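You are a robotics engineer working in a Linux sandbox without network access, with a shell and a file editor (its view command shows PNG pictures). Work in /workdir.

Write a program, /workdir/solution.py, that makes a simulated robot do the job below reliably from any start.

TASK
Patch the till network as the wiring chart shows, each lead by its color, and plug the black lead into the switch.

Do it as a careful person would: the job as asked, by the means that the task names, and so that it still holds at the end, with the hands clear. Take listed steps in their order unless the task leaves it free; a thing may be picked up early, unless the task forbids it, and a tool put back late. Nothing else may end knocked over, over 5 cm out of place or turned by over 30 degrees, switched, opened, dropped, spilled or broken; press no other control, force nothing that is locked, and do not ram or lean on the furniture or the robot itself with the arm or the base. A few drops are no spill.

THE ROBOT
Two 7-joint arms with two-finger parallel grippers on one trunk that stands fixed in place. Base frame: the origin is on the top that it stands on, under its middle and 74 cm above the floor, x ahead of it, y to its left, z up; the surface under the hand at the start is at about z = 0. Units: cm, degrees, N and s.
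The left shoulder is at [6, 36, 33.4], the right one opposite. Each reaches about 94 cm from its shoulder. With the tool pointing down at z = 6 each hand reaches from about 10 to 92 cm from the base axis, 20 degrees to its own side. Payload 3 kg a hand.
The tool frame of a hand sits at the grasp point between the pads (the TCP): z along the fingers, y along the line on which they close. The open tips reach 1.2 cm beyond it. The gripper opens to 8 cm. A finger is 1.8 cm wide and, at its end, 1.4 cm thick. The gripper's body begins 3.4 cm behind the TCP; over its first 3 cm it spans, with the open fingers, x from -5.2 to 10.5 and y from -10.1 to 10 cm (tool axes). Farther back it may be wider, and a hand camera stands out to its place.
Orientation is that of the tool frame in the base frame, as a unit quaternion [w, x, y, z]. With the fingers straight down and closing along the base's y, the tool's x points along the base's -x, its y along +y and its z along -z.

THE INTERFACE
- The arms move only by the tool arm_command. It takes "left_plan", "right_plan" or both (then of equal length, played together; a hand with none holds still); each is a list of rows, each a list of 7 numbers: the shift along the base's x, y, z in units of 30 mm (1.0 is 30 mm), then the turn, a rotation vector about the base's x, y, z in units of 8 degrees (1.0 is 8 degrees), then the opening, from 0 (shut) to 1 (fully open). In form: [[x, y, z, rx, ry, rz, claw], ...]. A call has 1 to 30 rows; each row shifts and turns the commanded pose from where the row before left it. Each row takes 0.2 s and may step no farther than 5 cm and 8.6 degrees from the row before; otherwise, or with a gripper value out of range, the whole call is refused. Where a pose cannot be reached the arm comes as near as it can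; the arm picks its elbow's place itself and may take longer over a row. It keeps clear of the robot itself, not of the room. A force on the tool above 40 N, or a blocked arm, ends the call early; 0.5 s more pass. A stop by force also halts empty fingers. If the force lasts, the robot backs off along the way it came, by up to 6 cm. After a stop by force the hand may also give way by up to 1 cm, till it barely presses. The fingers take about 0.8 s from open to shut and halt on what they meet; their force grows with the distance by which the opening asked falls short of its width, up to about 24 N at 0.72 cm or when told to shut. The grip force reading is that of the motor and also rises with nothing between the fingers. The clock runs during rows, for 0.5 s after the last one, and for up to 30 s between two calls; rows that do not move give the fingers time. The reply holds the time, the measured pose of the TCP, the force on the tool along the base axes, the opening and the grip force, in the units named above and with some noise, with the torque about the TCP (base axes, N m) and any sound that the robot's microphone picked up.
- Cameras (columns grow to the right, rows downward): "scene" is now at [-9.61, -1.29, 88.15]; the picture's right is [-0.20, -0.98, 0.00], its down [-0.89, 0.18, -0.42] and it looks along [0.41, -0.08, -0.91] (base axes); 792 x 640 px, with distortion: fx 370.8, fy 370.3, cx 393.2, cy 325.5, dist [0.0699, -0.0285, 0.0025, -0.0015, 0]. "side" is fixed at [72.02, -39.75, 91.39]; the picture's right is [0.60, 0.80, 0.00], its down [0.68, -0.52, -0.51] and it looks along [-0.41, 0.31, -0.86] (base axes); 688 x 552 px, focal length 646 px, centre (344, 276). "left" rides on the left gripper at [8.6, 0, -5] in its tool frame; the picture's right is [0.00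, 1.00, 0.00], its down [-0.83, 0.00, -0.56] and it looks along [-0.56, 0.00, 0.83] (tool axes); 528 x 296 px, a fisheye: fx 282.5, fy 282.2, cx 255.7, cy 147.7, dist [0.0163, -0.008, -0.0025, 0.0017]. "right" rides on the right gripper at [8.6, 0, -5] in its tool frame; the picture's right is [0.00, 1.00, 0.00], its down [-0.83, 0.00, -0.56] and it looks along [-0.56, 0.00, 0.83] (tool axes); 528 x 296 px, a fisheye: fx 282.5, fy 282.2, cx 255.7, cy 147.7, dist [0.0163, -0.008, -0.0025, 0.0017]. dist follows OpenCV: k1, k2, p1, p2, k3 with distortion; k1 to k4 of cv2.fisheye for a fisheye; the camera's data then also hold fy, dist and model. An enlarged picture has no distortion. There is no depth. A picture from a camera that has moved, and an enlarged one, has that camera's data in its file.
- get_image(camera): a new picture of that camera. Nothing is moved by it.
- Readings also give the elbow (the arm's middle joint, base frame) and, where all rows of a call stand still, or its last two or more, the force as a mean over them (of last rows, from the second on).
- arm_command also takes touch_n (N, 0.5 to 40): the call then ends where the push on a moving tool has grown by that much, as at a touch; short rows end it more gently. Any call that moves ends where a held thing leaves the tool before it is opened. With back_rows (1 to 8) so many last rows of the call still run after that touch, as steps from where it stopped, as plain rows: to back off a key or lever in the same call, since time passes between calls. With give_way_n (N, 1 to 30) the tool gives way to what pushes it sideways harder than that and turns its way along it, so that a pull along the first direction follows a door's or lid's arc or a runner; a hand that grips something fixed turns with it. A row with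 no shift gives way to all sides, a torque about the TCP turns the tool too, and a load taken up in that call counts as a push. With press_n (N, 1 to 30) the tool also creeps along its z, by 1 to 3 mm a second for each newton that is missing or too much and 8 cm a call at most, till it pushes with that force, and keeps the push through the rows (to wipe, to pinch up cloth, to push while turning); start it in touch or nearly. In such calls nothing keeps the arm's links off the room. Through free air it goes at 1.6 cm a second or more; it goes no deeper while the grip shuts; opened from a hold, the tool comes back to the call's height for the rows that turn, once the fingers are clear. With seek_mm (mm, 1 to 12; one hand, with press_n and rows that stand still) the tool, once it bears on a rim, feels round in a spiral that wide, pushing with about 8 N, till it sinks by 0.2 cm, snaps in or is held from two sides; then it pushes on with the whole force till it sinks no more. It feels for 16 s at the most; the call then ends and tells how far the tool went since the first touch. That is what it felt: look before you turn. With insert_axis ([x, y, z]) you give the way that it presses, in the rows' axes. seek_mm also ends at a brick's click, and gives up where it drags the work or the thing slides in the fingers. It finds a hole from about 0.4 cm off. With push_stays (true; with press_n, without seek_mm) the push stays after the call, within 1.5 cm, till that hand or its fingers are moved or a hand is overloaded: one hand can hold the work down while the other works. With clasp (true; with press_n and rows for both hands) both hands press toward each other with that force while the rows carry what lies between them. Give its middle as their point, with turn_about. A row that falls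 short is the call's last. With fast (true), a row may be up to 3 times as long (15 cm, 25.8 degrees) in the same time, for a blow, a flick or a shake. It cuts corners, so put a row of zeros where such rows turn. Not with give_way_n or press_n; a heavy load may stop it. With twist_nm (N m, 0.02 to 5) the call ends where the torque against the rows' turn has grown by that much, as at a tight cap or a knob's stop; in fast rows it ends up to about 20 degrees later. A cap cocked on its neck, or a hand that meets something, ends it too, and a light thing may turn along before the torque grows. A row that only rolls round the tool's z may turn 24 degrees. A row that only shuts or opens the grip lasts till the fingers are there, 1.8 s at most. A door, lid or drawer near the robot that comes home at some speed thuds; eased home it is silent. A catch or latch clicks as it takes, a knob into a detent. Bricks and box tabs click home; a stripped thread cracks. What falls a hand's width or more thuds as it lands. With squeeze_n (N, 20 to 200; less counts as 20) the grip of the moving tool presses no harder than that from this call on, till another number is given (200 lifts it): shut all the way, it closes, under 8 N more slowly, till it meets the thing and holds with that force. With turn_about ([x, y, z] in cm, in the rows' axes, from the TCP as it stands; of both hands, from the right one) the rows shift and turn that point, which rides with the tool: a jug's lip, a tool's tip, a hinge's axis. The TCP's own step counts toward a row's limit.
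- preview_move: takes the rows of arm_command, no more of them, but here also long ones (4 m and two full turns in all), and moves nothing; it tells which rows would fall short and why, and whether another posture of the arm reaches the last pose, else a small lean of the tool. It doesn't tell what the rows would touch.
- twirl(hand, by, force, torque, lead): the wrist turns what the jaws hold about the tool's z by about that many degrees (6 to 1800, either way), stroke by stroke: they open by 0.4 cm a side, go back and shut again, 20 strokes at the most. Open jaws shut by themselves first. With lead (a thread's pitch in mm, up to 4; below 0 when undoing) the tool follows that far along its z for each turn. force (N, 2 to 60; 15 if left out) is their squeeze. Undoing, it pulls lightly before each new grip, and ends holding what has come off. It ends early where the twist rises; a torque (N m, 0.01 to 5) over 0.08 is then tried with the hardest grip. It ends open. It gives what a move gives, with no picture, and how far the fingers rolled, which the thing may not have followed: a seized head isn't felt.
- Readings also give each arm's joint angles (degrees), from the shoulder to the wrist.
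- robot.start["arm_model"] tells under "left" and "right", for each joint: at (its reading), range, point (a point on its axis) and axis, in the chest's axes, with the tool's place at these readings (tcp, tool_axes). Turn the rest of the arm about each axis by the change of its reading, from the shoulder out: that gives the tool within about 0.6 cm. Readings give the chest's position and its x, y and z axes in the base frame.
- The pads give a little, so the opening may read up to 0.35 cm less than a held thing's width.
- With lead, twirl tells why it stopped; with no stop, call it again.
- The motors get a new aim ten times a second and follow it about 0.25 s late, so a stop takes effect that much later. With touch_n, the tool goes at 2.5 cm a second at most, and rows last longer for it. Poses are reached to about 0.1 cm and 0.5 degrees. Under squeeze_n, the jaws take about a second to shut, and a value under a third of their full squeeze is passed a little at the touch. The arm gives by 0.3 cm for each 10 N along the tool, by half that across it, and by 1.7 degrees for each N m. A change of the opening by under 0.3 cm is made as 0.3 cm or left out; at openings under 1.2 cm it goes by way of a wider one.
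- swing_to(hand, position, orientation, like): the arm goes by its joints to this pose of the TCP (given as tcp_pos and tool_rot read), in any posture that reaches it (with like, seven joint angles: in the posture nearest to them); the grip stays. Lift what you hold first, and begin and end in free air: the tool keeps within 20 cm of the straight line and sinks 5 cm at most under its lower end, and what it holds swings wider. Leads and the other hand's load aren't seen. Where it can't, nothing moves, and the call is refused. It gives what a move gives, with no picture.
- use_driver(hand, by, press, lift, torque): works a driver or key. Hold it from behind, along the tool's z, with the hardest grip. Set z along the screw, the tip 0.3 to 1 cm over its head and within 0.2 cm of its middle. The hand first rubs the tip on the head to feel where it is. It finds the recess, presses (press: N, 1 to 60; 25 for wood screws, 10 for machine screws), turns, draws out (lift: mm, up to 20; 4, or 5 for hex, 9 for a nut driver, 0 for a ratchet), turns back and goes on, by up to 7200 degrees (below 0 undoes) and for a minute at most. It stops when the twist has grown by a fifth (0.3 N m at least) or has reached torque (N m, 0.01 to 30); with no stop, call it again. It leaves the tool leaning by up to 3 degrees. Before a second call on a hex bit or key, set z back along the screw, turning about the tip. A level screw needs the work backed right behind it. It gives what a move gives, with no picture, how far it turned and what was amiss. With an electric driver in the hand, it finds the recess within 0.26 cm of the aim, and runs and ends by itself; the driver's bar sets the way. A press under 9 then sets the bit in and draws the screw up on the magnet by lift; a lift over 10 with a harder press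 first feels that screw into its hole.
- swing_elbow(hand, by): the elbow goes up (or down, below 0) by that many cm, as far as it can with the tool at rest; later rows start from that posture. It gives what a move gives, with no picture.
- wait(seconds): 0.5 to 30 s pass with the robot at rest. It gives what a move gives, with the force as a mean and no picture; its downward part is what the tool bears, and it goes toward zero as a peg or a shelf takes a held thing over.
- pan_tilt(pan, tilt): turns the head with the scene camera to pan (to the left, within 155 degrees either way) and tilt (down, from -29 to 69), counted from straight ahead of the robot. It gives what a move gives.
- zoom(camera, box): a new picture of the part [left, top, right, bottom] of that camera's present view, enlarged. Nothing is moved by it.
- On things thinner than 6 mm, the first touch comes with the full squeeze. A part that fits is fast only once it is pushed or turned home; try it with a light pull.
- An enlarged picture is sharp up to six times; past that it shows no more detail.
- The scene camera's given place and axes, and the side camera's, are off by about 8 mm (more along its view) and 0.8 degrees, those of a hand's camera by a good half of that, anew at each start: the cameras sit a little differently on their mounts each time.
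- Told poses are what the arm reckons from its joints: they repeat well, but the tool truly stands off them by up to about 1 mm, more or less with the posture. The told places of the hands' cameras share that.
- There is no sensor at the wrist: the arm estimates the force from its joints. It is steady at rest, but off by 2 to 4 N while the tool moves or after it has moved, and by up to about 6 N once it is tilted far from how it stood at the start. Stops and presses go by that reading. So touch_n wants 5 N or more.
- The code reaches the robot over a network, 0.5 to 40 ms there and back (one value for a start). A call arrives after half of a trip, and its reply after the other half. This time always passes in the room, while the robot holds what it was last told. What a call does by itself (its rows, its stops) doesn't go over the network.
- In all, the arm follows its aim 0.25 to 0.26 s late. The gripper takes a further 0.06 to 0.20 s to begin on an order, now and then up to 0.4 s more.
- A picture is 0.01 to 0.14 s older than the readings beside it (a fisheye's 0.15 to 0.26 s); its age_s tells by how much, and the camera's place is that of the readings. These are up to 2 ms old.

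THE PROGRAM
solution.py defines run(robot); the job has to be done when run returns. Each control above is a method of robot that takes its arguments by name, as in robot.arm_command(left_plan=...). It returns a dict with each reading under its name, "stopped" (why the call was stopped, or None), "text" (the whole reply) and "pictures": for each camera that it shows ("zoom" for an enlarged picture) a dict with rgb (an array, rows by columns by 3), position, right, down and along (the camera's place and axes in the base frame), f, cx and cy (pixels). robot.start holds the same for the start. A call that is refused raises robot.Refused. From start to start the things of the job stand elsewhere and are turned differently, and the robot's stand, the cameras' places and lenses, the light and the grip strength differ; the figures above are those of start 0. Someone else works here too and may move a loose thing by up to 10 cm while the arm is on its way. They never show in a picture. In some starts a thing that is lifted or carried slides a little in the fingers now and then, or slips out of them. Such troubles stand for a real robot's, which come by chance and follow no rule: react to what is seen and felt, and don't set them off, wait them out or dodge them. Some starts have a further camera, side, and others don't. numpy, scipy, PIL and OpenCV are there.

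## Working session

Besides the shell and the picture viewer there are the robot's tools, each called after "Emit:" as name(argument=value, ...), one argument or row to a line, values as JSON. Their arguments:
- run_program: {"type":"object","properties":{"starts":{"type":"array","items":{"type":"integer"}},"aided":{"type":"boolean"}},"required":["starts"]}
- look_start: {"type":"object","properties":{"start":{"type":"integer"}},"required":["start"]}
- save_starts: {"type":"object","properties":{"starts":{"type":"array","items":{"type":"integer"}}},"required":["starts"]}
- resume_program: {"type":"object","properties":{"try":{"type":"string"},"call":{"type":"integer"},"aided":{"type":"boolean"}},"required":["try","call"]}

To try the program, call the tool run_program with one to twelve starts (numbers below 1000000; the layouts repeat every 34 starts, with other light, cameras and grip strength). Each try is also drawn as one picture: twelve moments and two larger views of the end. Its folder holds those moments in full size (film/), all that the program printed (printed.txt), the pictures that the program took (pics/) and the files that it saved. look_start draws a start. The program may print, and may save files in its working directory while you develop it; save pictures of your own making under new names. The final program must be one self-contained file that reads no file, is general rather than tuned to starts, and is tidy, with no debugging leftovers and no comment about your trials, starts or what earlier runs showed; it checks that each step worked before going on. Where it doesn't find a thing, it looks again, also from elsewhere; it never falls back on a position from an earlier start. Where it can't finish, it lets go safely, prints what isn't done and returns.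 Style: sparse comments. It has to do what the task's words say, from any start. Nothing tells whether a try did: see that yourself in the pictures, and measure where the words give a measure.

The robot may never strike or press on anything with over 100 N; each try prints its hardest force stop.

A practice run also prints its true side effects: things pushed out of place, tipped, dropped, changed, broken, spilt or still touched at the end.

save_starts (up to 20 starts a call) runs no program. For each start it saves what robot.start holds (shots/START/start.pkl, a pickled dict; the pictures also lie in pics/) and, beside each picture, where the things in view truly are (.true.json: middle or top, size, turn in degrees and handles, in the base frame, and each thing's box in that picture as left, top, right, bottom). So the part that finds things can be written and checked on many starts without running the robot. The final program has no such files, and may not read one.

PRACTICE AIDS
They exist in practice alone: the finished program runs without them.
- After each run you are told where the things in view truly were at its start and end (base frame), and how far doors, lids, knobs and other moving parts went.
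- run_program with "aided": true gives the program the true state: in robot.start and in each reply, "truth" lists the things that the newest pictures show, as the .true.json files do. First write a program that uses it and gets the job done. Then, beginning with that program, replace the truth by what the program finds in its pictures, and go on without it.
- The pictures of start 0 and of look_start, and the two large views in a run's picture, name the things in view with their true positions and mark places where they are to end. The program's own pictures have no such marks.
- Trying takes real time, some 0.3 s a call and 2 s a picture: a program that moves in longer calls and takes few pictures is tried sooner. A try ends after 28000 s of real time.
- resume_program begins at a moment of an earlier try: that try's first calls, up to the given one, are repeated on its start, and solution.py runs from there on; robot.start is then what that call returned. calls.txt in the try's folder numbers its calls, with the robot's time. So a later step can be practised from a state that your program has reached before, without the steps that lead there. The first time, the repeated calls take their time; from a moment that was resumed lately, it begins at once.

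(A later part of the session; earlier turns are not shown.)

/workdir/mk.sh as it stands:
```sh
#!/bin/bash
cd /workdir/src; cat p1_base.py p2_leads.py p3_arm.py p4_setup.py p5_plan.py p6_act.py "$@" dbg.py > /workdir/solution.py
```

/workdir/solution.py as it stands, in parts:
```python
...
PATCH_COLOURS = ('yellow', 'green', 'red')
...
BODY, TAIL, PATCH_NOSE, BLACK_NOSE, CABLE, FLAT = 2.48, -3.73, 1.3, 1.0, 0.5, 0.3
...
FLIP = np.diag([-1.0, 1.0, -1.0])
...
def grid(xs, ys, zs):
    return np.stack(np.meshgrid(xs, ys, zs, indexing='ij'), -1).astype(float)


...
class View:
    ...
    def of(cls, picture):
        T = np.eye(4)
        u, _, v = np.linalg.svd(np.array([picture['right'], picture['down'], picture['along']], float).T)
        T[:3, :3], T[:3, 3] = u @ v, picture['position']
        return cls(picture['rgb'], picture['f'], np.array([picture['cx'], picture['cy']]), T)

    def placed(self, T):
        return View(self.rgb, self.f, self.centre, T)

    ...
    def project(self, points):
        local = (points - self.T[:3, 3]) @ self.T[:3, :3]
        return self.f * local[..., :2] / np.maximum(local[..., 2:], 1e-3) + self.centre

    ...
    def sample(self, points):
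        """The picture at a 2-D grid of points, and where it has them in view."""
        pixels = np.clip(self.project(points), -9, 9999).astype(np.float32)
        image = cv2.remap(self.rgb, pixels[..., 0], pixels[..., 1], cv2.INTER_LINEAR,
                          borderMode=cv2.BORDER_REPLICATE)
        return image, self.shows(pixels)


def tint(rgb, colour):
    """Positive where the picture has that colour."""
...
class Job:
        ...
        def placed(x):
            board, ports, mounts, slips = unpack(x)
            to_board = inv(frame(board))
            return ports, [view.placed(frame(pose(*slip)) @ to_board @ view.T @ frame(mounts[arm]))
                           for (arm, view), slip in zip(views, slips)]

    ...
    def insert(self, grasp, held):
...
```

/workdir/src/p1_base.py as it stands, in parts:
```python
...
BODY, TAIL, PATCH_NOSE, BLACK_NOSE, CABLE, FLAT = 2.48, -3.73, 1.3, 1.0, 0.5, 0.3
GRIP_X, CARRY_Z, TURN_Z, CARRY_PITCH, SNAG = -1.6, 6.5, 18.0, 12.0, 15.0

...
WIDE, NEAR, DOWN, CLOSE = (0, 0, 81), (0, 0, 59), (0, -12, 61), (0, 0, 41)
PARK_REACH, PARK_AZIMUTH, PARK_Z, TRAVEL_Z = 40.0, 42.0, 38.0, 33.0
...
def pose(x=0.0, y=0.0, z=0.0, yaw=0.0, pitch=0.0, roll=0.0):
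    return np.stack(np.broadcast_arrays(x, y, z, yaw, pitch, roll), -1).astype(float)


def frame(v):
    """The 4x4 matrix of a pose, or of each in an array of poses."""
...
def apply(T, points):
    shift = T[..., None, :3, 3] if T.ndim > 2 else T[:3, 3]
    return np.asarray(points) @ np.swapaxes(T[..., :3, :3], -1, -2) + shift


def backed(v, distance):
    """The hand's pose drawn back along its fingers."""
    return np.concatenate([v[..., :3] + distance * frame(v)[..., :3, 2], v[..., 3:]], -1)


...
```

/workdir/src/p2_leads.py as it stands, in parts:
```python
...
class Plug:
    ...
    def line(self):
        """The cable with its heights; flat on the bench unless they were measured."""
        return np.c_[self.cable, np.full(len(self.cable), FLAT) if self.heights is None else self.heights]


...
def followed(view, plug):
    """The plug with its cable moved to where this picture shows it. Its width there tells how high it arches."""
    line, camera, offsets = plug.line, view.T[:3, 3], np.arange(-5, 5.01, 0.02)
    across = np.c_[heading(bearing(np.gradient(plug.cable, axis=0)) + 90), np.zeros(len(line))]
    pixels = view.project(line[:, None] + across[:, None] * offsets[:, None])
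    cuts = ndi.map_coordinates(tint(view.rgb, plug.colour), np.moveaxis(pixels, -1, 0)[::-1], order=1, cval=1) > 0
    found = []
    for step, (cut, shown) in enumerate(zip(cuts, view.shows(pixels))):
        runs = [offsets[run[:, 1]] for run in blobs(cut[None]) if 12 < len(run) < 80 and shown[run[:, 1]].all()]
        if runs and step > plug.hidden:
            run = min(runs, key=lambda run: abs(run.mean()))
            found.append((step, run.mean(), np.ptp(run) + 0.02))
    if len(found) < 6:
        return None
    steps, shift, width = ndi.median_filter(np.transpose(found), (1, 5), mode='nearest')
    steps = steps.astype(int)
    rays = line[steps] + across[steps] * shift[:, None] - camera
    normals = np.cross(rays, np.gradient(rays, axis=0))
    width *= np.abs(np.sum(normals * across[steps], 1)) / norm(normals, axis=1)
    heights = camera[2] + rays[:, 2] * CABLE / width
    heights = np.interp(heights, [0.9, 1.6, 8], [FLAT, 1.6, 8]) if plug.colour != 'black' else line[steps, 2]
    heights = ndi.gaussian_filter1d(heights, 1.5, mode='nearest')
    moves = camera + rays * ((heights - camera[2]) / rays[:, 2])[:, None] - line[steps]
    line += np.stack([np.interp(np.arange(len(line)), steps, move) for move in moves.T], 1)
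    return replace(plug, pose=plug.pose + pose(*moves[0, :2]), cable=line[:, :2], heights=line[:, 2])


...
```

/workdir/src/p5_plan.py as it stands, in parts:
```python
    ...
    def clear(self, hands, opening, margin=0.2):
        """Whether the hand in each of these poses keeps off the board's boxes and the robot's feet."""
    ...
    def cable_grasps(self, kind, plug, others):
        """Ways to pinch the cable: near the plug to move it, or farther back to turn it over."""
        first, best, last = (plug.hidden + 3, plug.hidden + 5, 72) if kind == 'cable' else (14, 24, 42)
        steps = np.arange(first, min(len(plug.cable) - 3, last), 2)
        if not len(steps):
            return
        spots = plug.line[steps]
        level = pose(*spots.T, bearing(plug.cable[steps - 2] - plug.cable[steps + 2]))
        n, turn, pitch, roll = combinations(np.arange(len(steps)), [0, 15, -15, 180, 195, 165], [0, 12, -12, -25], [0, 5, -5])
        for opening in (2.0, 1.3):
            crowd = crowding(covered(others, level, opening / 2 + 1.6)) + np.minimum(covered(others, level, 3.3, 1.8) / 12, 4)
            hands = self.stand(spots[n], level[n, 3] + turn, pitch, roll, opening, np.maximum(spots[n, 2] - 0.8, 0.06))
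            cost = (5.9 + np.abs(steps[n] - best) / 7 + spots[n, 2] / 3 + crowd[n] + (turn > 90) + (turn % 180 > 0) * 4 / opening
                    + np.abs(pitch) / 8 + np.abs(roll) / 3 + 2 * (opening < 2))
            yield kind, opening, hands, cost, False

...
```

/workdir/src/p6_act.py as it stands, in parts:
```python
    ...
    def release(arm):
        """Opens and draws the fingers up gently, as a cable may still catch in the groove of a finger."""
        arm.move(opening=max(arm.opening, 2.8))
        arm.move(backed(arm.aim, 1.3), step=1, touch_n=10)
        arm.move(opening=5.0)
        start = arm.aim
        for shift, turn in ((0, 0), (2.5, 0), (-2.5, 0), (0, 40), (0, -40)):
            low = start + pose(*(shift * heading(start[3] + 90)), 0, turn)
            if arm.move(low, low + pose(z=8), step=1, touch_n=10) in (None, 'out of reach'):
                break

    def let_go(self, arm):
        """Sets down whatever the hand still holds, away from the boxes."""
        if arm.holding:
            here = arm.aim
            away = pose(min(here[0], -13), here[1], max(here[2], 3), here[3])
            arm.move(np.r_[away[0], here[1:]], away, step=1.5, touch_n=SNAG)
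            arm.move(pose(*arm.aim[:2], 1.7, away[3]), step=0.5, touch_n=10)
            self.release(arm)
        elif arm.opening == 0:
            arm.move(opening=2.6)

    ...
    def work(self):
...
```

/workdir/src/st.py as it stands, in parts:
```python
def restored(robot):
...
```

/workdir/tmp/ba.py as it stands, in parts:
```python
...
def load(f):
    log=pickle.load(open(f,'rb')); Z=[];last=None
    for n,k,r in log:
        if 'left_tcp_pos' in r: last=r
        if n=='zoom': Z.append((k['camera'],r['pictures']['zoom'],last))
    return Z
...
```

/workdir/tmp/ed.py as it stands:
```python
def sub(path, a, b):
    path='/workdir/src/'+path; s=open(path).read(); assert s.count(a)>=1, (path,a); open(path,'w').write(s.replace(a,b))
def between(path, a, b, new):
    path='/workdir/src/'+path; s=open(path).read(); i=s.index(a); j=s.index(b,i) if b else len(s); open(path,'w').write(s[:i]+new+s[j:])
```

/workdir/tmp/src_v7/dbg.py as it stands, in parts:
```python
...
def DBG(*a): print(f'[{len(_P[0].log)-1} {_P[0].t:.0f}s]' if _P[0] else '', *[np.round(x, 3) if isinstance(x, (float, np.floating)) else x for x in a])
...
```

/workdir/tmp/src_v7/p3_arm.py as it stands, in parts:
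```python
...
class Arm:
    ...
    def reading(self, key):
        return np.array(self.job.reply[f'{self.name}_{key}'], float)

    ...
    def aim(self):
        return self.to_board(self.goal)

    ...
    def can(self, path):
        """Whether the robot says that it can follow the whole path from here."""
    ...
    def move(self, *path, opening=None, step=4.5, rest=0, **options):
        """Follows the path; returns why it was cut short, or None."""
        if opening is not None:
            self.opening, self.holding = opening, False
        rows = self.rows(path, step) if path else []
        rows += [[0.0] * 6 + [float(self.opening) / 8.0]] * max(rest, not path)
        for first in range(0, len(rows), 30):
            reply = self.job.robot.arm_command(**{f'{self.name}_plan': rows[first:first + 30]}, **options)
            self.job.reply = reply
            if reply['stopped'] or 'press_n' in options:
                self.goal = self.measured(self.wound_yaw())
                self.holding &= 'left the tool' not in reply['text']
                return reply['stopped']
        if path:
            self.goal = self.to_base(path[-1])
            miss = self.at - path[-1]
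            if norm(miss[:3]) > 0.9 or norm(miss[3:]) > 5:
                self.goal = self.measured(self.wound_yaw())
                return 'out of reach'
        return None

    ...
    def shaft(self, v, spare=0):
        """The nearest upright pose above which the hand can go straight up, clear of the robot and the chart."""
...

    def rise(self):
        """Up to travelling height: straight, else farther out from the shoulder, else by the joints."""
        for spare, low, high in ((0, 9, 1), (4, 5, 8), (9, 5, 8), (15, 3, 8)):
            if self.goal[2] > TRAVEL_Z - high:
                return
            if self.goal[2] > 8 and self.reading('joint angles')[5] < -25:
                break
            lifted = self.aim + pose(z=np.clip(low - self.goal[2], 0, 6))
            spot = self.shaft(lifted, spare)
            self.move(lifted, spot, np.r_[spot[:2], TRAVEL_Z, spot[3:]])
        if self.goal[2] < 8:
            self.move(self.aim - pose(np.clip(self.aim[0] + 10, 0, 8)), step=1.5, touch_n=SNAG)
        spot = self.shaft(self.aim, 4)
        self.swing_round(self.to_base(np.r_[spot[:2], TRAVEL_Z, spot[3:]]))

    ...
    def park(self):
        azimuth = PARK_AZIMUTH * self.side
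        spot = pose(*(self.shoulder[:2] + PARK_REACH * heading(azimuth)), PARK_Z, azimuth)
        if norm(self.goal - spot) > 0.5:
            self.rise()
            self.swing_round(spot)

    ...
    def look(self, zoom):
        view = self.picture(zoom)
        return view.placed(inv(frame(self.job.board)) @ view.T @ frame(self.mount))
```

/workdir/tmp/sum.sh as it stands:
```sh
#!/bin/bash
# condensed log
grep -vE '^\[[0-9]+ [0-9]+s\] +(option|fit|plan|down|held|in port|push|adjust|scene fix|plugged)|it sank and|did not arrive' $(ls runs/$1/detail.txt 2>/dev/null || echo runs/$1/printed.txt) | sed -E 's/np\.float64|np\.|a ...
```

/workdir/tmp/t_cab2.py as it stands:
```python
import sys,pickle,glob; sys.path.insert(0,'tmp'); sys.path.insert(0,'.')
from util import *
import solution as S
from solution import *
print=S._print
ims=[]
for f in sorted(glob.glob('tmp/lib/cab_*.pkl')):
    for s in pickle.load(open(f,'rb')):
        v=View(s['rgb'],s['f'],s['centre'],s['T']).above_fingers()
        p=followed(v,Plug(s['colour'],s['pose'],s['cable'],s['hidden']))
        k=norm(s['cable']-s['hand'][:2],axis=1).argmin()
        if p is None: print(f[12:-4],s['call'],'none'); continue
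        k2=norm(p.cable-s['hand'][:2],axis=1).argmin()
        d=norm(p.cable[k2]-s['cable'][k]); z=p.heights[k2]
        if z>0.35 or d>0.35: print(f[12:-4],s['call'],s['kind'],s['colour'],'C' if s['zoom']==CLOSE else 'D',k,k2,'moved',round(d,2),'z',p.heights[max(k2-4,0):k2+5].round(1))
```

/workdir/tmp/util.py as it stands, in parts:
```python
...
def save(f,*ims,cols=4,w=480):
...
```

```bash
cd /workdir && cat > tmp/e5.py <<'E'
import sys; sys.path.insert(0,'tmp')
from ed import *
sub('p2_leads.py',"[0.9, 1.6, 8], [FLAT, 1.6, 8]","[1.3, 2, 8], [FLAT, 2, 8]")
sub('p2_leads.py',"""    moves = camera + rays * ((heights - camera[2]) / rays[:, 2])[:, None] - line[steps]
""","""    points = camera + rays * ((heights - camera[2]) / rays[:, 2])[:, None]
    steps, kept = np.unique(cKDTree(plug.cable).query(points[:, :2])[1], return_index=True)
    moves = points[kept] - line[steps]
""")
sub('p5_plan.py',"spots[n, 2] - 0.8, 0.06","spots[n, 2] - 1.1, 0.06")
E
python3 tmp/e5.py; ./mk.sh; python3 tmp/t_cab2.py | grep -E '029_start(20|31)|start13'
cat > tmp/t_snag.py <<'E'
import sys,pickle; sys.path.insert(0,'tmp'); sys.path.insert(0,'.')
from util import *
import solution as S
from solution import *
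print=S._print
ims=[]
for run,name in (('030_start20','right'),('031_start20','left')):
    L=pickle.load(open(f'runs/{run}/log.pkl','rb'))
    for i,(n,k,r) in enumerate(L):
        if n=='zoom' and k['camera']==name:
            rr=L[i-1][2]; T=np.eye(4); T[:3,:3]=Rotation.from_quat(np.roll(rr[name+'_tool_rot'],-1)).as_matrix()@FLIP; T[:3,3]=rr[name+'_tcp_pos']
            v=View.of(r['pictures']['zoom']); v=v.placed(inv(T)@v.T); o=rr[name+'_gripper_width']
            ys=o/2+np.linspace(0.2,1.2,11); pts=grid([-0.9],np.r_[ys,-ys],np.linspace(-0.8,1.6,25))[0]; pts[...,1]+=np.sign(pts[...,1])*0.5*np.clip(pts[...,2]-0.8,0,None)
            im,_=v.sample(pts); print(run,i,[round(float((tint(im,c)>0).mean()),3) for c in PATCH_COLOURS])
            im=v.rgb.copy()
            for p in v.project(pts[::2,::2]).reshape(-1,2): cv2.circle(im,tuple(map(int,p)),1,(255,0,255),-1)
            ims.append(im[len(im)//2:])
save('tmp/a.png',*ims,cols=3,w=520)
E
python3 tmp/t_snag.py
```

```text
024_start13 390 turn green D 24 23 moved 0.17 z [3.8 3.9 4.  4.1 4.1 4.2 4.3 4.4 4.5]
024_start13 392 turn green C 24 23 moved 0.39 z [1.8 2.  2.3 2.5 2.7 2.9 3.2 3.4 3.6]
024_start13 401 cable green D 5 5 moved 1.93 z [8. 8. 8. 8. 8. 8. 8. 8. 8.]
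024_start13 411 cable green D 5 5 moved 1.72 z [4.5 5.2 5.5 6.1 6.6 6.8 6.2 5.9 5.5]
024_start13 414 cable green C 3 4 moved 0.3 z [5.8 4.6 5.2 5.2 5.2 5.2 5.2 5.2 5.2]
024_start13 433 cable green D 5 4 moved 2.23 z [7.1 7.1 7.1 7.1 7.1 7.1 7.1 7.1 7.1]
024_start13 435 none
024_start13 445 cable green D 13 17 moved 2.09 z [4.3 3.9 3.5 3.1 2.1 2.  2.9 3.  3.2]
024_start13 448 cable green C 4 4 moved 0.9 z [3.  3.  3.3 3.4 3.6 3.9 4.2 4.3 4.3]
024_start13 460 cable green D 5 5 moved 2.02 z [5.3 5.3 5.3 5.3 5.3 5.3 5.6 5.9 6.3]
024_start13 470 cable green D 5 5 moved 1.75 z [3.3 3.5 3.8 4.4 4.7 5.2 5.5 6.  6.1]
024_start13 473 cable green C 3 4 moved 0.63 z [5.2 3.9 3.9 4.  4.4 4.4 4.4 4.4 4.4]
024_start13 493 cable green D 5 5 moved 0.78 z [6.6 6.6 6.6 6.6 6.6 6.6 6.6 6.6 6.7]
024_start13 495 none
024_start13 505 cable green D 5 5 moved 0.74 z [2.8 3.1 3.6 4.2 4.6 5.1 5.7 5.7 5.7]
024_start13 508 cable green C 5 5 moved 0.14 z [3.5 3.8 4.2 4.5 4.9 4.9 4.9 4.9 4.9]
024_start13 527 cable green D 11 13 moved 0.86 z [6.2 6.3 6.5 6.7 3.5 0.3 0.3 0.3 0.3]
024_start13 529 cable green C 11 12 moved 0.78 z [1.2 1.1 1.  0.9 0.8 0.6 0.5 0.4 0.3]
024_start13 539 cable green D 13 13 moved 1.84 z [5.5 5.8 5.7 5.2 4.9 4.6 4.3 4.  3.2]
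024_start13 542 cable green C 7 7 moved 0.25 z [3.7 3.9 4.4 4.6 4.8 4.8 4.8 4.8 4.8]
024_start13 562 turn green D 28 29 moved 0.43 z [3.3 3.4 3.4 3.5 3.6 3.7 3.7 3.8 3.9]
024_start13 564 turn green C 30 30 moved 0.39 z [1.6 1.7 1.8 1.9 2.1 2.2 2.3 2.4 2.6]
024_start13 574 cable green D 3 2 moved 1.29 z [5.7 5.7 5.7 5.7 5.7 5.7 5.7]
024_start13 576 none
024_start13 586 cable green D 9 9 moved 1.54 z [4.4 4.6 4.8 5.1 5.6 5.5 5.2 5.  4.7]
024_start13 589 cable green C 9 9 moved 0.2 z [4.4 4.5 4.1 3.8 3.5 3.2 2.8 2.4 2. ]
024_start13 608 turn green D 16 16 moved 2.36 z [3.8 3.2 3.2 3.1 3.1 3.1 3.1 3.  3. ]
024_start13 611 turn green C 16 15 moved 1.14 z [4.7 4.7 4.7 4.7 4.6 4.6 4.6 4.6 4.6]
024_start13 686 turn green D 20 20 moved 1.05 z [2.9 2.9 3.  3.  3.  3.1 3.1 4.7 5.5]
024_start13 689 turn green C 22 22 moved 0.26 z [2.4 2.6 2.8 2.9 3.1 3.2 3.9 1.9 4.5]
029_start20 199 cable green D 13 13 moved 0.55 z [0.3 0.3 0.4 0.4 0.5 0.5 0.6 0.8 1. ]
029_start20 233 turn green D 14 14 moved 2.39 z [4.6 4.8 4.8 4.9 5.  4.9 4.9 4.9 4.9]
029_start20 235 turn green C 14 14 moved 2.45 z [5.2 5.2 5.2 5.2 5.2 5.2 5.2 5.1 5.1]
029_start20 244 cable green D 11 11 moved 2.38 z [3.6 3.8 4.1 4.5 4.7 4.8 5.  5.1 5.1]
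029_start20 246 cable green C 11 12 moved 2.47 z [5.5 5.5 5.5 5.5 5.5 5.5 5.5 5.5 5.4]
029_start20 255 cable green D 3 3 moved 1.87 z [3.1 3.1 3.1 3.1 3.1 3.1 3.2 3.4]
029_start20 275 turn green D 16 17 moved 2.32 z [5.1 5.1 5.1 4.9 4.8 4.6 4.5 4.5 4.3]
029_start20 277 turn green C 16 17 moved 2.3 z [5.2 5.2 5.2 5.2 5.1 5.  4.9 4.9 4.9]
029_start20 286 cable green D 15 15 moved 2.35 z [4.7 4.9 4.9 4.9 4.8 4.6 4.5 4.5 4.5]
029_start20 288 cable green C 15 15 moved 2.41 z [5.1 5.1 5.1 5.1 5.1 5.1 5.1 5.1 5. ]
029_start20 298 cable green D 11 10 moved 1.86 z [3.5 3.6 3.6 3.8 4.1 4.4 4.5 4.6 4.7]
029_start20 301 cable green C 9 9 moved 0.3 z [3.3 3.4 3.6 3.8 4.1 4.2 4.4 4.4 4.4]
029_start20 314 cable green D 5 5 moved 0.78 z [0.7 0.7 0.9 1.1 1.1 1.2 1.2 1.3 1.4]
029_start20 317 cable green C 5 6 moved 0.62 z [1.3 1.3 1.4 1.5 1.8 2.  2.1 2.2 2.5]
029_start20 348 cable green D 5 9 moved 4.52 z [0.5 0.6 1.3 1.9 2.5 3.2 3.9 5.1 5.8]
029_start20 357 cable green D 5 9 moved 4.56 z [0.5 0.7 0.9 1.8 2.5 3.2 3.9 4.6 5.5]
029_start20 367 cable green D 7 5 moved 3.58 z [5.4 5.8 5.6 5.5 5.1 4.8 3.7 2.4 1.9]
029_start20 369 none
029_start20 377 cable green D 3 1 moved 2.82 z [4.9 5.2 6.  6.3 6.5 6.7]
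029_start20 386 cable green D 5 9 moved 4.54 z [0.5 0.7 1.  2.  2.7 3.4 4.1 4.8 5.6]
029_start20 396 cable green D 67 67 moved 0.1 z [1.1 1.1 1.1 1.2 1.5 2.1 2.2 2.7 2.9]
029_start20 399 cable green C 67 67 moved 0.21 z [2.5 2.5 2.4 2.3 2.3 2.6 2.8 2.9 3.1]
029_start31 143 cable red D 23 23 moved 0.11 z [0.5 0.6 0.8 0.9 1.1 1.2 1.3 1.3 1.3]
029_start31 167 cable red D 11 11 moved 0.18 z [1.2 1.2 1.1 0.9 0.6 0.7 0.8 0.9 1.1]
030_start20 6 [0.0, 0.16, 0.0]
030_start20 12 [0.002, 0.156, 0.0]
030_start20 18 [0.004, 0.189, 0.0]
030_start20 23 [0.004, 0.151, 0.0]
030_start20 28 [0.0, 0.0, 0.0]
031_start20 6 [0.002, 0.104, 0.0]
031_start20 12 [0.0, 0.127, 0.0]
031_start20 18 [0.0, 0.0, 0.0]
031_start20 23 [0.0, 0.0, 0.0]
031_start20 28 [0.0, 0.0, 0.0]
```

View /workdir/tmp/a.png

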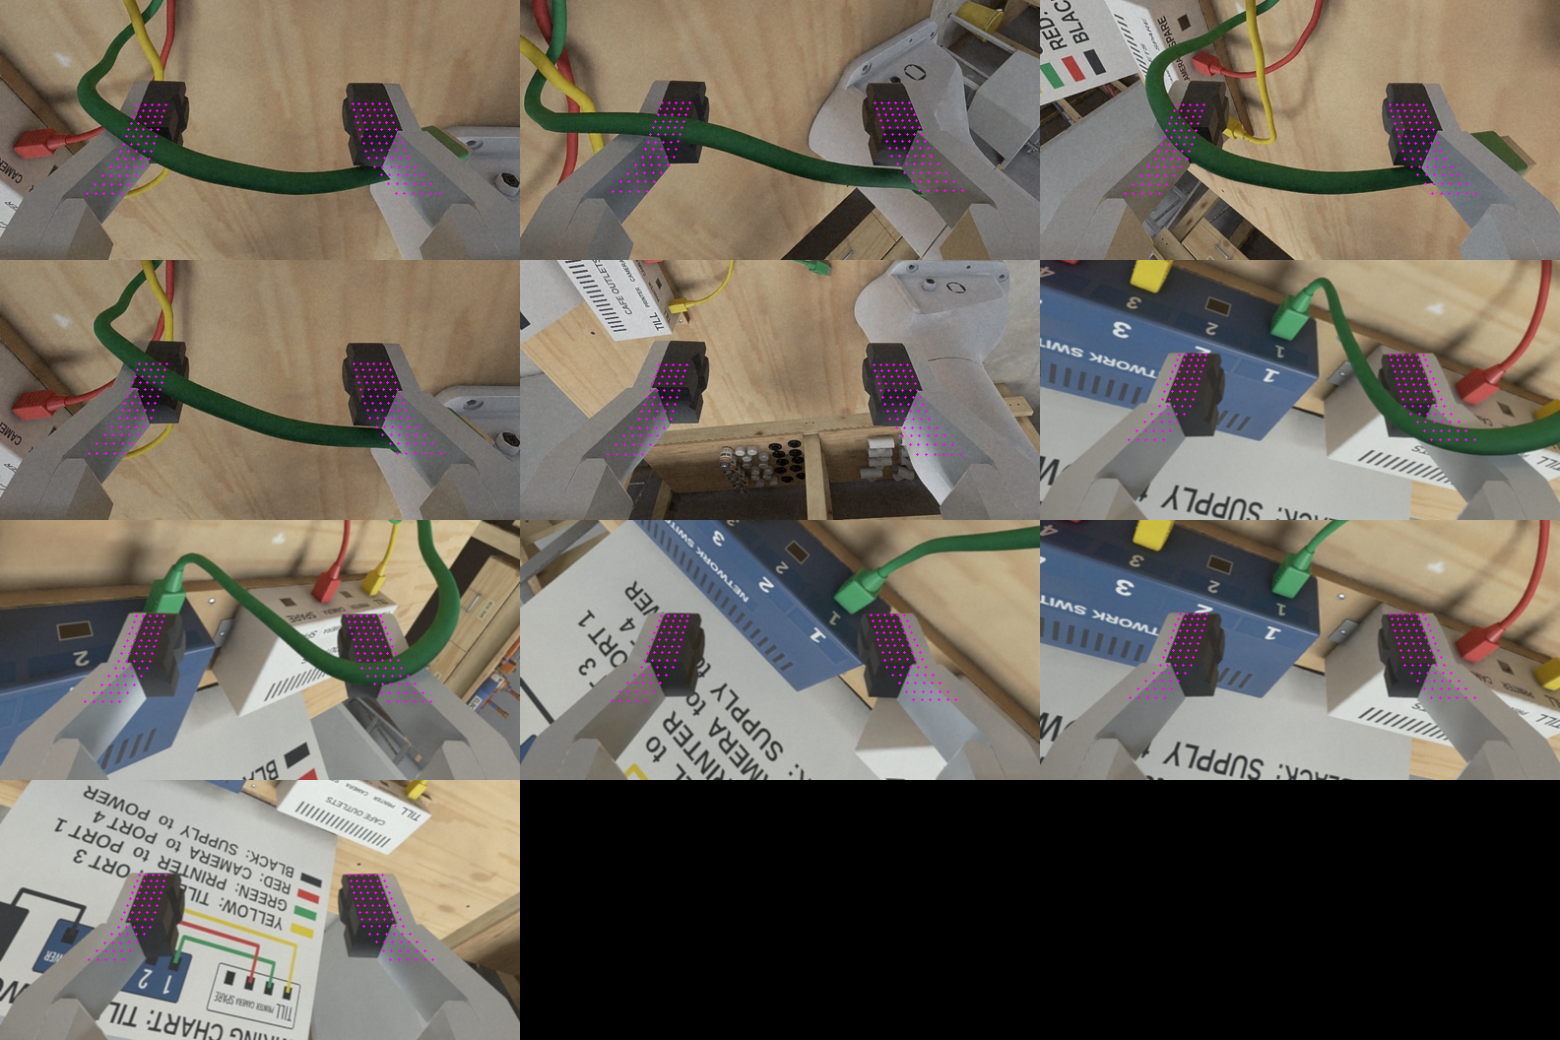

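```bash
cd /workdir && cat > tmp/e6.py <<'E'
import sys; sys.path.insert(0,'tmp')
from ed import *
between('p3_arm.py',"    def rise(self):","        if self.goal[2] < 8:","""    def snagged(self):
        \"\"\"Whether a lead shows in front of a finger, where it can hang on the ledge behind the pad.\"\"\"
        ys = self.opening / 2 + np.linspace(0.3, 1.1, 9)
        fingers = apply(frame(self.at), grid([-0.9], np.r_[ys, -ys], np.linspace(-0.6, 1.4, 21))[0])
        image, _ = self.look(WIDE).sample(fingers)
        DBG('   snagged', [np.mean(tint(image, colour) > 0).round(3) for colour in PATCH_COLOURS], self.at, self.force)
        return any(np.mean(tint(image, colour) > 0) > 0.04 for colour in PATCH_COLOURS)

    def shake_off(self, height):
        \"\"\"Rises gently to that height, and turns the fingers about for as long as a lead hangs on them.\"\"\"
        top = np.r_[self.aim[:2], height, self.aim[3:]]
        for turn in (pose(yaw=50), pose(yaw=-50), pose(roll=35), pose(roll=-35)) * 2:
            if 'force' not in self.move(top, step=1, touch_n=10) and not self.snagged():
                return
            low = self.aim - pose(z=1)
            if self.job.clear((low + turn)[None], 8.0)[0] and self.can([low + turn]):
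                self.move(low, low + turn, opening=8.0, touch_n=SNAG)

    def rise(self):
        \"\"\"Up to travelling height: straight, else farther out from the shoulder, else by the joints.\"\"\"
        guard = {'touch_n': SNAG} if self.goal[2] < CLEAR_Z + 1.5 else {}
        for spare, low, high in ((0, 9, 1), (4, 5, 8), (9, 5, 8), (15, 3, 8)):
            if self.goal[2] > TRAVEL_Z - high:
                return
            if self.goal[2] > 8 and self.reading('joint angles')[5] < -25:
                break
            lifted = self.aim + pose(z=np.clip(low - self.goal[2], 0, 6))
            spot = self.shaft(lifted, spare)
            if 'force' in self.move(lifted, spot, np.r_[spot[:2], TRAVEL_Z, spot[3:]], **guard):
                self.shake_off(max(self.goal[2] + 3, CLEAR_Z))
""")
sub('p3_arm.py','returns why it was cut short, or None.','returns why it was cut short, if it was.')
sub('p3_arm.py',"                return reply['stopped']\n","                return reply['stopped'] or ''\n")
sub('p3_arm.py',"""                return 'out of reach'
        return None""","""                return 'out of reach'
        return ''""")
between('p6_act.py',"        \"\"\"Opens and draws the fingers up gently","    def let_go(self","""        arm.move(opening=max(arm.opening, 2.8))
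        arm.move(backed(arm.aim, 1.3), step=1, touch_n=10)
        arm.move(opening=5.0)
        arm.shake_off(max(arm.aim[2] + 5, CLEAR_Z))

""")
sub('p1_base.py',"GRIP_X, CARRY_Z, TURN_Z, CARRY_PITCH, SNAG = -1.6, 6.5, 18.0, 12.0, 15.0","GRIP_X, CARRY_Z, CLEAR_Z, TURN_Z, CARRY_PITCH, SNAG = -1.6, 6.5, 11.0, 18.0, 12.0, 15.0")
E
python3 tmp/e6.py; grep -n "is None\|in (None" src/p3_arm.py src/p6_act.py | head -20
cat > src/x6.py <<'E'

def run(robot):
    job = restored(robot)
    arm = min(job.arms, key=lambda a: a.goal[2])
    arm.shake_off(CLEAR_Z)
    job.work()
    job.park()
    print('All leads' if len(job.home) == 7 else 'Not done', job.home)
E
./mk.sh st.py x6.py; python3 -c "import solution"
```

```text
src/p6_act.py:87:            if plug is None:
src/p6_act.py:113:        if final is None:
src/p6_act.py:241:        if pitch is None:
src/p6_act.py:260:        if gap is None:
src/p6_act.py:267:            if pitch is None:
src/p6_act.py:358:        if grasp is None:
src/p6_act.py:390:    if job.wiring is None:
```

Emit:
resume_program(
  try="029_start20",
  call=213,
)

```text
start 20: the program ran to its end; ended at 607 s after 187 calls; force stops 0; side effects: none; picture: runs/032_start20/film.png
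truly, at the start (base frame, cm): yellow patch lead middle [23.2, -2.0, 0.3]; yellow plug middle [28.9, 21.0, 0.7], turned -6.0 degrees; yellow plug middle [16.4, -24.8, 0.7], turned 166.0 degrees; green patch lead middle [22.5, 8.4, 0.5]; green plug middle [21.6, 32.1, 0.7], turned -8.0 degrees; green plug middle [28.0, -14.7, 0.7], turned -163.0 degrees; red patch lead middle [33.4, 16.3, 0.3]; red plug middle [35.5, 40.1, 0.7], turned -5.0 degrees; red plug middle [31.2, -7.5, 0.7], turned 175.0 degrees; black power lead middle [30.6, -29.4, 0.6]; black plug middle [34.3, -23.6, 0.7], turned -62.0 degrees; wiring chart middle [61.3, 3.9, 13.3], turned -93.0 degrees; faucet lever middle [38.6, -40.2, 0.8], turned 0.0 degrees; chrome spout nut middle [43.6, -48.0, 0.6], turned -90.0 degrees; red valve cartridge middle [35.8, -48.0, 2.7], turned -70.0 degrees; chrome valve cover middle [43.6, -55.5, 1.6], turned -90.0 degrees
truly, at the end (base frame, cm): yellow patch lead middle [29.3, 10.6, 2.2]; yellow plug middle [38.9, 27.1, 3.4], turned -88.0 degrees; yellow plug middle [38.9, -5.7, 3.4], turned -92.0 degrees; green patch lead middle [29.2, 12.7, 3.4]; green plug middle [38.9, 22.7, 3.4], turned 90.0 degrees; green plug middle [38.9, 2.7, 3.4], turned -88.0 degrees; red patch lead middle [28.1, 3.9, 1.6]; red plug middle [38.9, 18.3, 3.4], turned -89.0 degrees; red plug middle [38.9, -9.9, 3.4], turned -90.0 degrees; black power lead middle [31.1, -21.5, 1.3]; black plug middle [38.7, -15.7, 3.4], turned -90.0 degrees; chrome valve cover middle [43.6, -55.5, 1.6], turned -90.0 degrees; bonnet nut middle [35.8, -55.5, 0.8], turned -90.0 degrees; swing spout middle [24.5, -77.8, 3.5], turned 0.0 degrees; rubber valve seat middle [28.0, -55.5, 0.8], turned -90.0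 degrees; white bearing ring middle [26.0, -62.5, 0.4], turned -90.0 degrees
truly, parts that move: line laser power switch turns from 0 (shut) to 50 (open) degrees: -0 at the start, -0 to -0 on the way, -0 at the end
All leads {0, 1, 2, 4, 6, 7, 8}
real 267 cpu 13 calls 188
```

Emit:
resume_program(
  try="029_start20",
  call=408,
)

```text
start 20: the program ran to its end; ended at 814 s after 107 calls; force stops 0; side effects: none; picture: runs/033_start20/film.png
truly, at the start (base frame, cm): yellow patch lead middle [23.2, -2.0, 0.3]; yellow plug middle [28.9, 21.0, 0.7], turned -6.0 degrees; yellow plug middle [16.4, -24.8, 0.7], turned 166.0 degrees; green patch lead middle [22.5, 8.4, 0.5]; green plug middle [21.6, 32.1, 0.7], turned -8.0 degrees; green plug middle [28.0, -14.7, 0.7], turned -163.0 degrees; red patch lead middle [33.4, 16.3, 0.3]; red plug middle [35.5, 40.1, 0.7], turned -5.0 degrees; red plug middle [31.2, -7.5, 0.7], turned 175.0 degrees; black power lead middle [30.6, -29.4, 0.6]; black plug middle [34.3, -23.6, 0.7], turned -62.0 degrees; wiring chart middle [61.3, 3.9, 13.3], turned -93.0 degrees; faucet lever middle [38.6, -40.2, 0.8], turned 0.0 degrees; chrome spout nut middle [43.6, -48.0, 0.6], turned -90.0 degrees; red valve cartridge middle [35.8, -48.0, 2.7], turned -70.0 degrees; chrome valve cover middle [43.6, -55.5, 1.6], turned -90.0 degrees
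truly, at the end (base frame, cm): yellow patch lead middle [29.3, 10.6, 2.2]; yellow plug middle [38.9, 27.1, 3.4], turned -88.0 degrees; yellow plug middle [38.9, -5.7, 3.4], turned -92.0 degrees; green patch lead middle [27.4, 11.6, 3.5]; green plug middle [38.9, 22.7, 3.4], turned -91.0 degrees; green plug middle [38.9, 2.7, 3.4], turned -89.0 degrees; red patch lead middle [28.2, 3.9, 1.6]; red plug middle [38.9, 18.3, 3.4], turned -89.0 degrees; red plug middle [38.9, -9.9, 3.4], turned -90.0 degrees; black power lead middle [31.1, -21.5, 1.3]; black plug middle [38.7, -15.7, 3.4], turned -90.0 degrees; chrome valve cover middle [43.6, -55.5, 1.6], turned -90.0 degrees; bonnet nut middle [35.8, -55.5, 0.8], turned -90.0 degrees; swing spout middle [24.5, -77.8, 3.5], turned 0.0 degrees; rubber valve seat middle [28.0, -55.5, 0.8], turned -90.0 degrees; white bearing ring middle [26.0, -62.5, 0.4], turned -90.0 degrees
truly, parts that move: line laser power switch turns from 0 (shut) to 50 (open) degrees: -0 at the start, -0 to -0 on the way, -0 at the end
All leads {0, 1, 2, 4, 6, 7, 8}
real 164 cpu 8 calls 108
```

```bash
cd /workdir; tmp/sum.sh 032_start20 170; echo; tmp/sum.sh 033_start20 170; ls runs/032_start20/film | tail -3
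```

```text
[5 334s] snagged [(0.005), (0.161), (0.0)] [-20.12 -19.27 10.96 79.55 0.01 -0.16] [-1.2 -1.1 -2.1]
[9 338s] snagged [(0.0), (0.0), (0.0)] [-20.08 -19.19 10.99 79.06 0.02 -0.16] [-0.9 -1.5 -0.1]
[13 353s] DO green 1 plug right [-22. -2. 2. 126. 14. 9.] True
the green plug lies on its side
[25 386s] DO green 1 turn right [-15. -9. 1. 131. 0. 0.] False
[37 400s] width 0.39
[38 401s] destinations -66.0 200 [-19. -12. 90.] 3.8 0.93
[56 401s] destinations -55.0 200 [-19. -12. 90.] 3.8 0.93
[74 401s] destinations 66.0 200 [-19. -12. 75.] 3.9 0.97
[83 429s] snagged [(0.0), (0.0), (0.0)] [-21.85 -22.5 11.03 74.89 0.16 0.02] [-1.2 -1. -1.6]
[87 444s] DO green 1 plug right [-28. -6. 2. 106. 14. 0.] True
[99 458s] width 1.41
[108 480s] depth 0.241 pitch 0 False [ 0.74 -0.05 0.24 2.22 -2.07 -1.5 ] [-1.3 -1.3 -1. ] []
[114 492s] depth 1.159 pitch 0 True [ 1.66 0.06 0.49 0.22 -4.29 -0.7 ] [-1.6 -1.5 -0.7] []
[139 531s] DO black 8 plug left [ -6. -51. 1. 26. 0. 0.] True
[151 547s] width 1.43
[160 564s] depth 1.084 pitch 0 True [ 1.58 0. 0.04 -0.23 -0.86 0.03] [ 0.2 2.4 -2.6] []
All leads {0, 1, 2, 4, 6, 7, 8}
real 267 cpu 13 calls 188

[5 646s] snagged [(0.0), (0.169), (0.0)] [ -6.43 -26.39 11.08 27.75 0.03 0.11] [-0. 2.4 0.1]
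[9 650s] snagged [(0.0), (0.0), (0.0)] [ -6.47 -26.36 11.04 27.39 0.11 -0.03] [ 1.29 3.2 -4.1 ]
[13 665s] DO green 1 plug right [-15. 0. 1. 159. 7. 0.] True
[25 681s] width 1.44
[34 700s] depth 1.408 pitch 0 True [ 1.91 0.08 0.05 0.43 -1.03 -0.64] [-1.2 -0.8 -0.2] []
[59 739s] DO black 8 plug left [ -6. -51. 1. 26. 0. 0.] True
[71 754s] width 1.41
[80 772s] depth 1.067 pitch 0 True [ 1.57 0. 0.07 -0.11 -1.61 0.51] [-2.9 1. -2.1] []
All leads {0, 1, 2, 4, 6, 7, 8}
real 164 cpu 8 calls 108
09_564s.png
10_602s.png
11_607s.png
```

```bash
cd /workdir && ./mk.sh && cp -r src tmp/src_v8 && python3 -c "import solution" && tail -c 300 solution.py
```

```text
0] = _Proxy(robot); t = _time.time(); c = _time.process_time()
    try: _run(p)
    finally:
        if getattr(robot, 'replay', False) is not True: _pickle.dump(p.log, open('log.pkl', 'wb'))
        print('real', round(_time.time() - t), 'cpu', round(_time.process_time() - c), 'calls', len(p.log))
```

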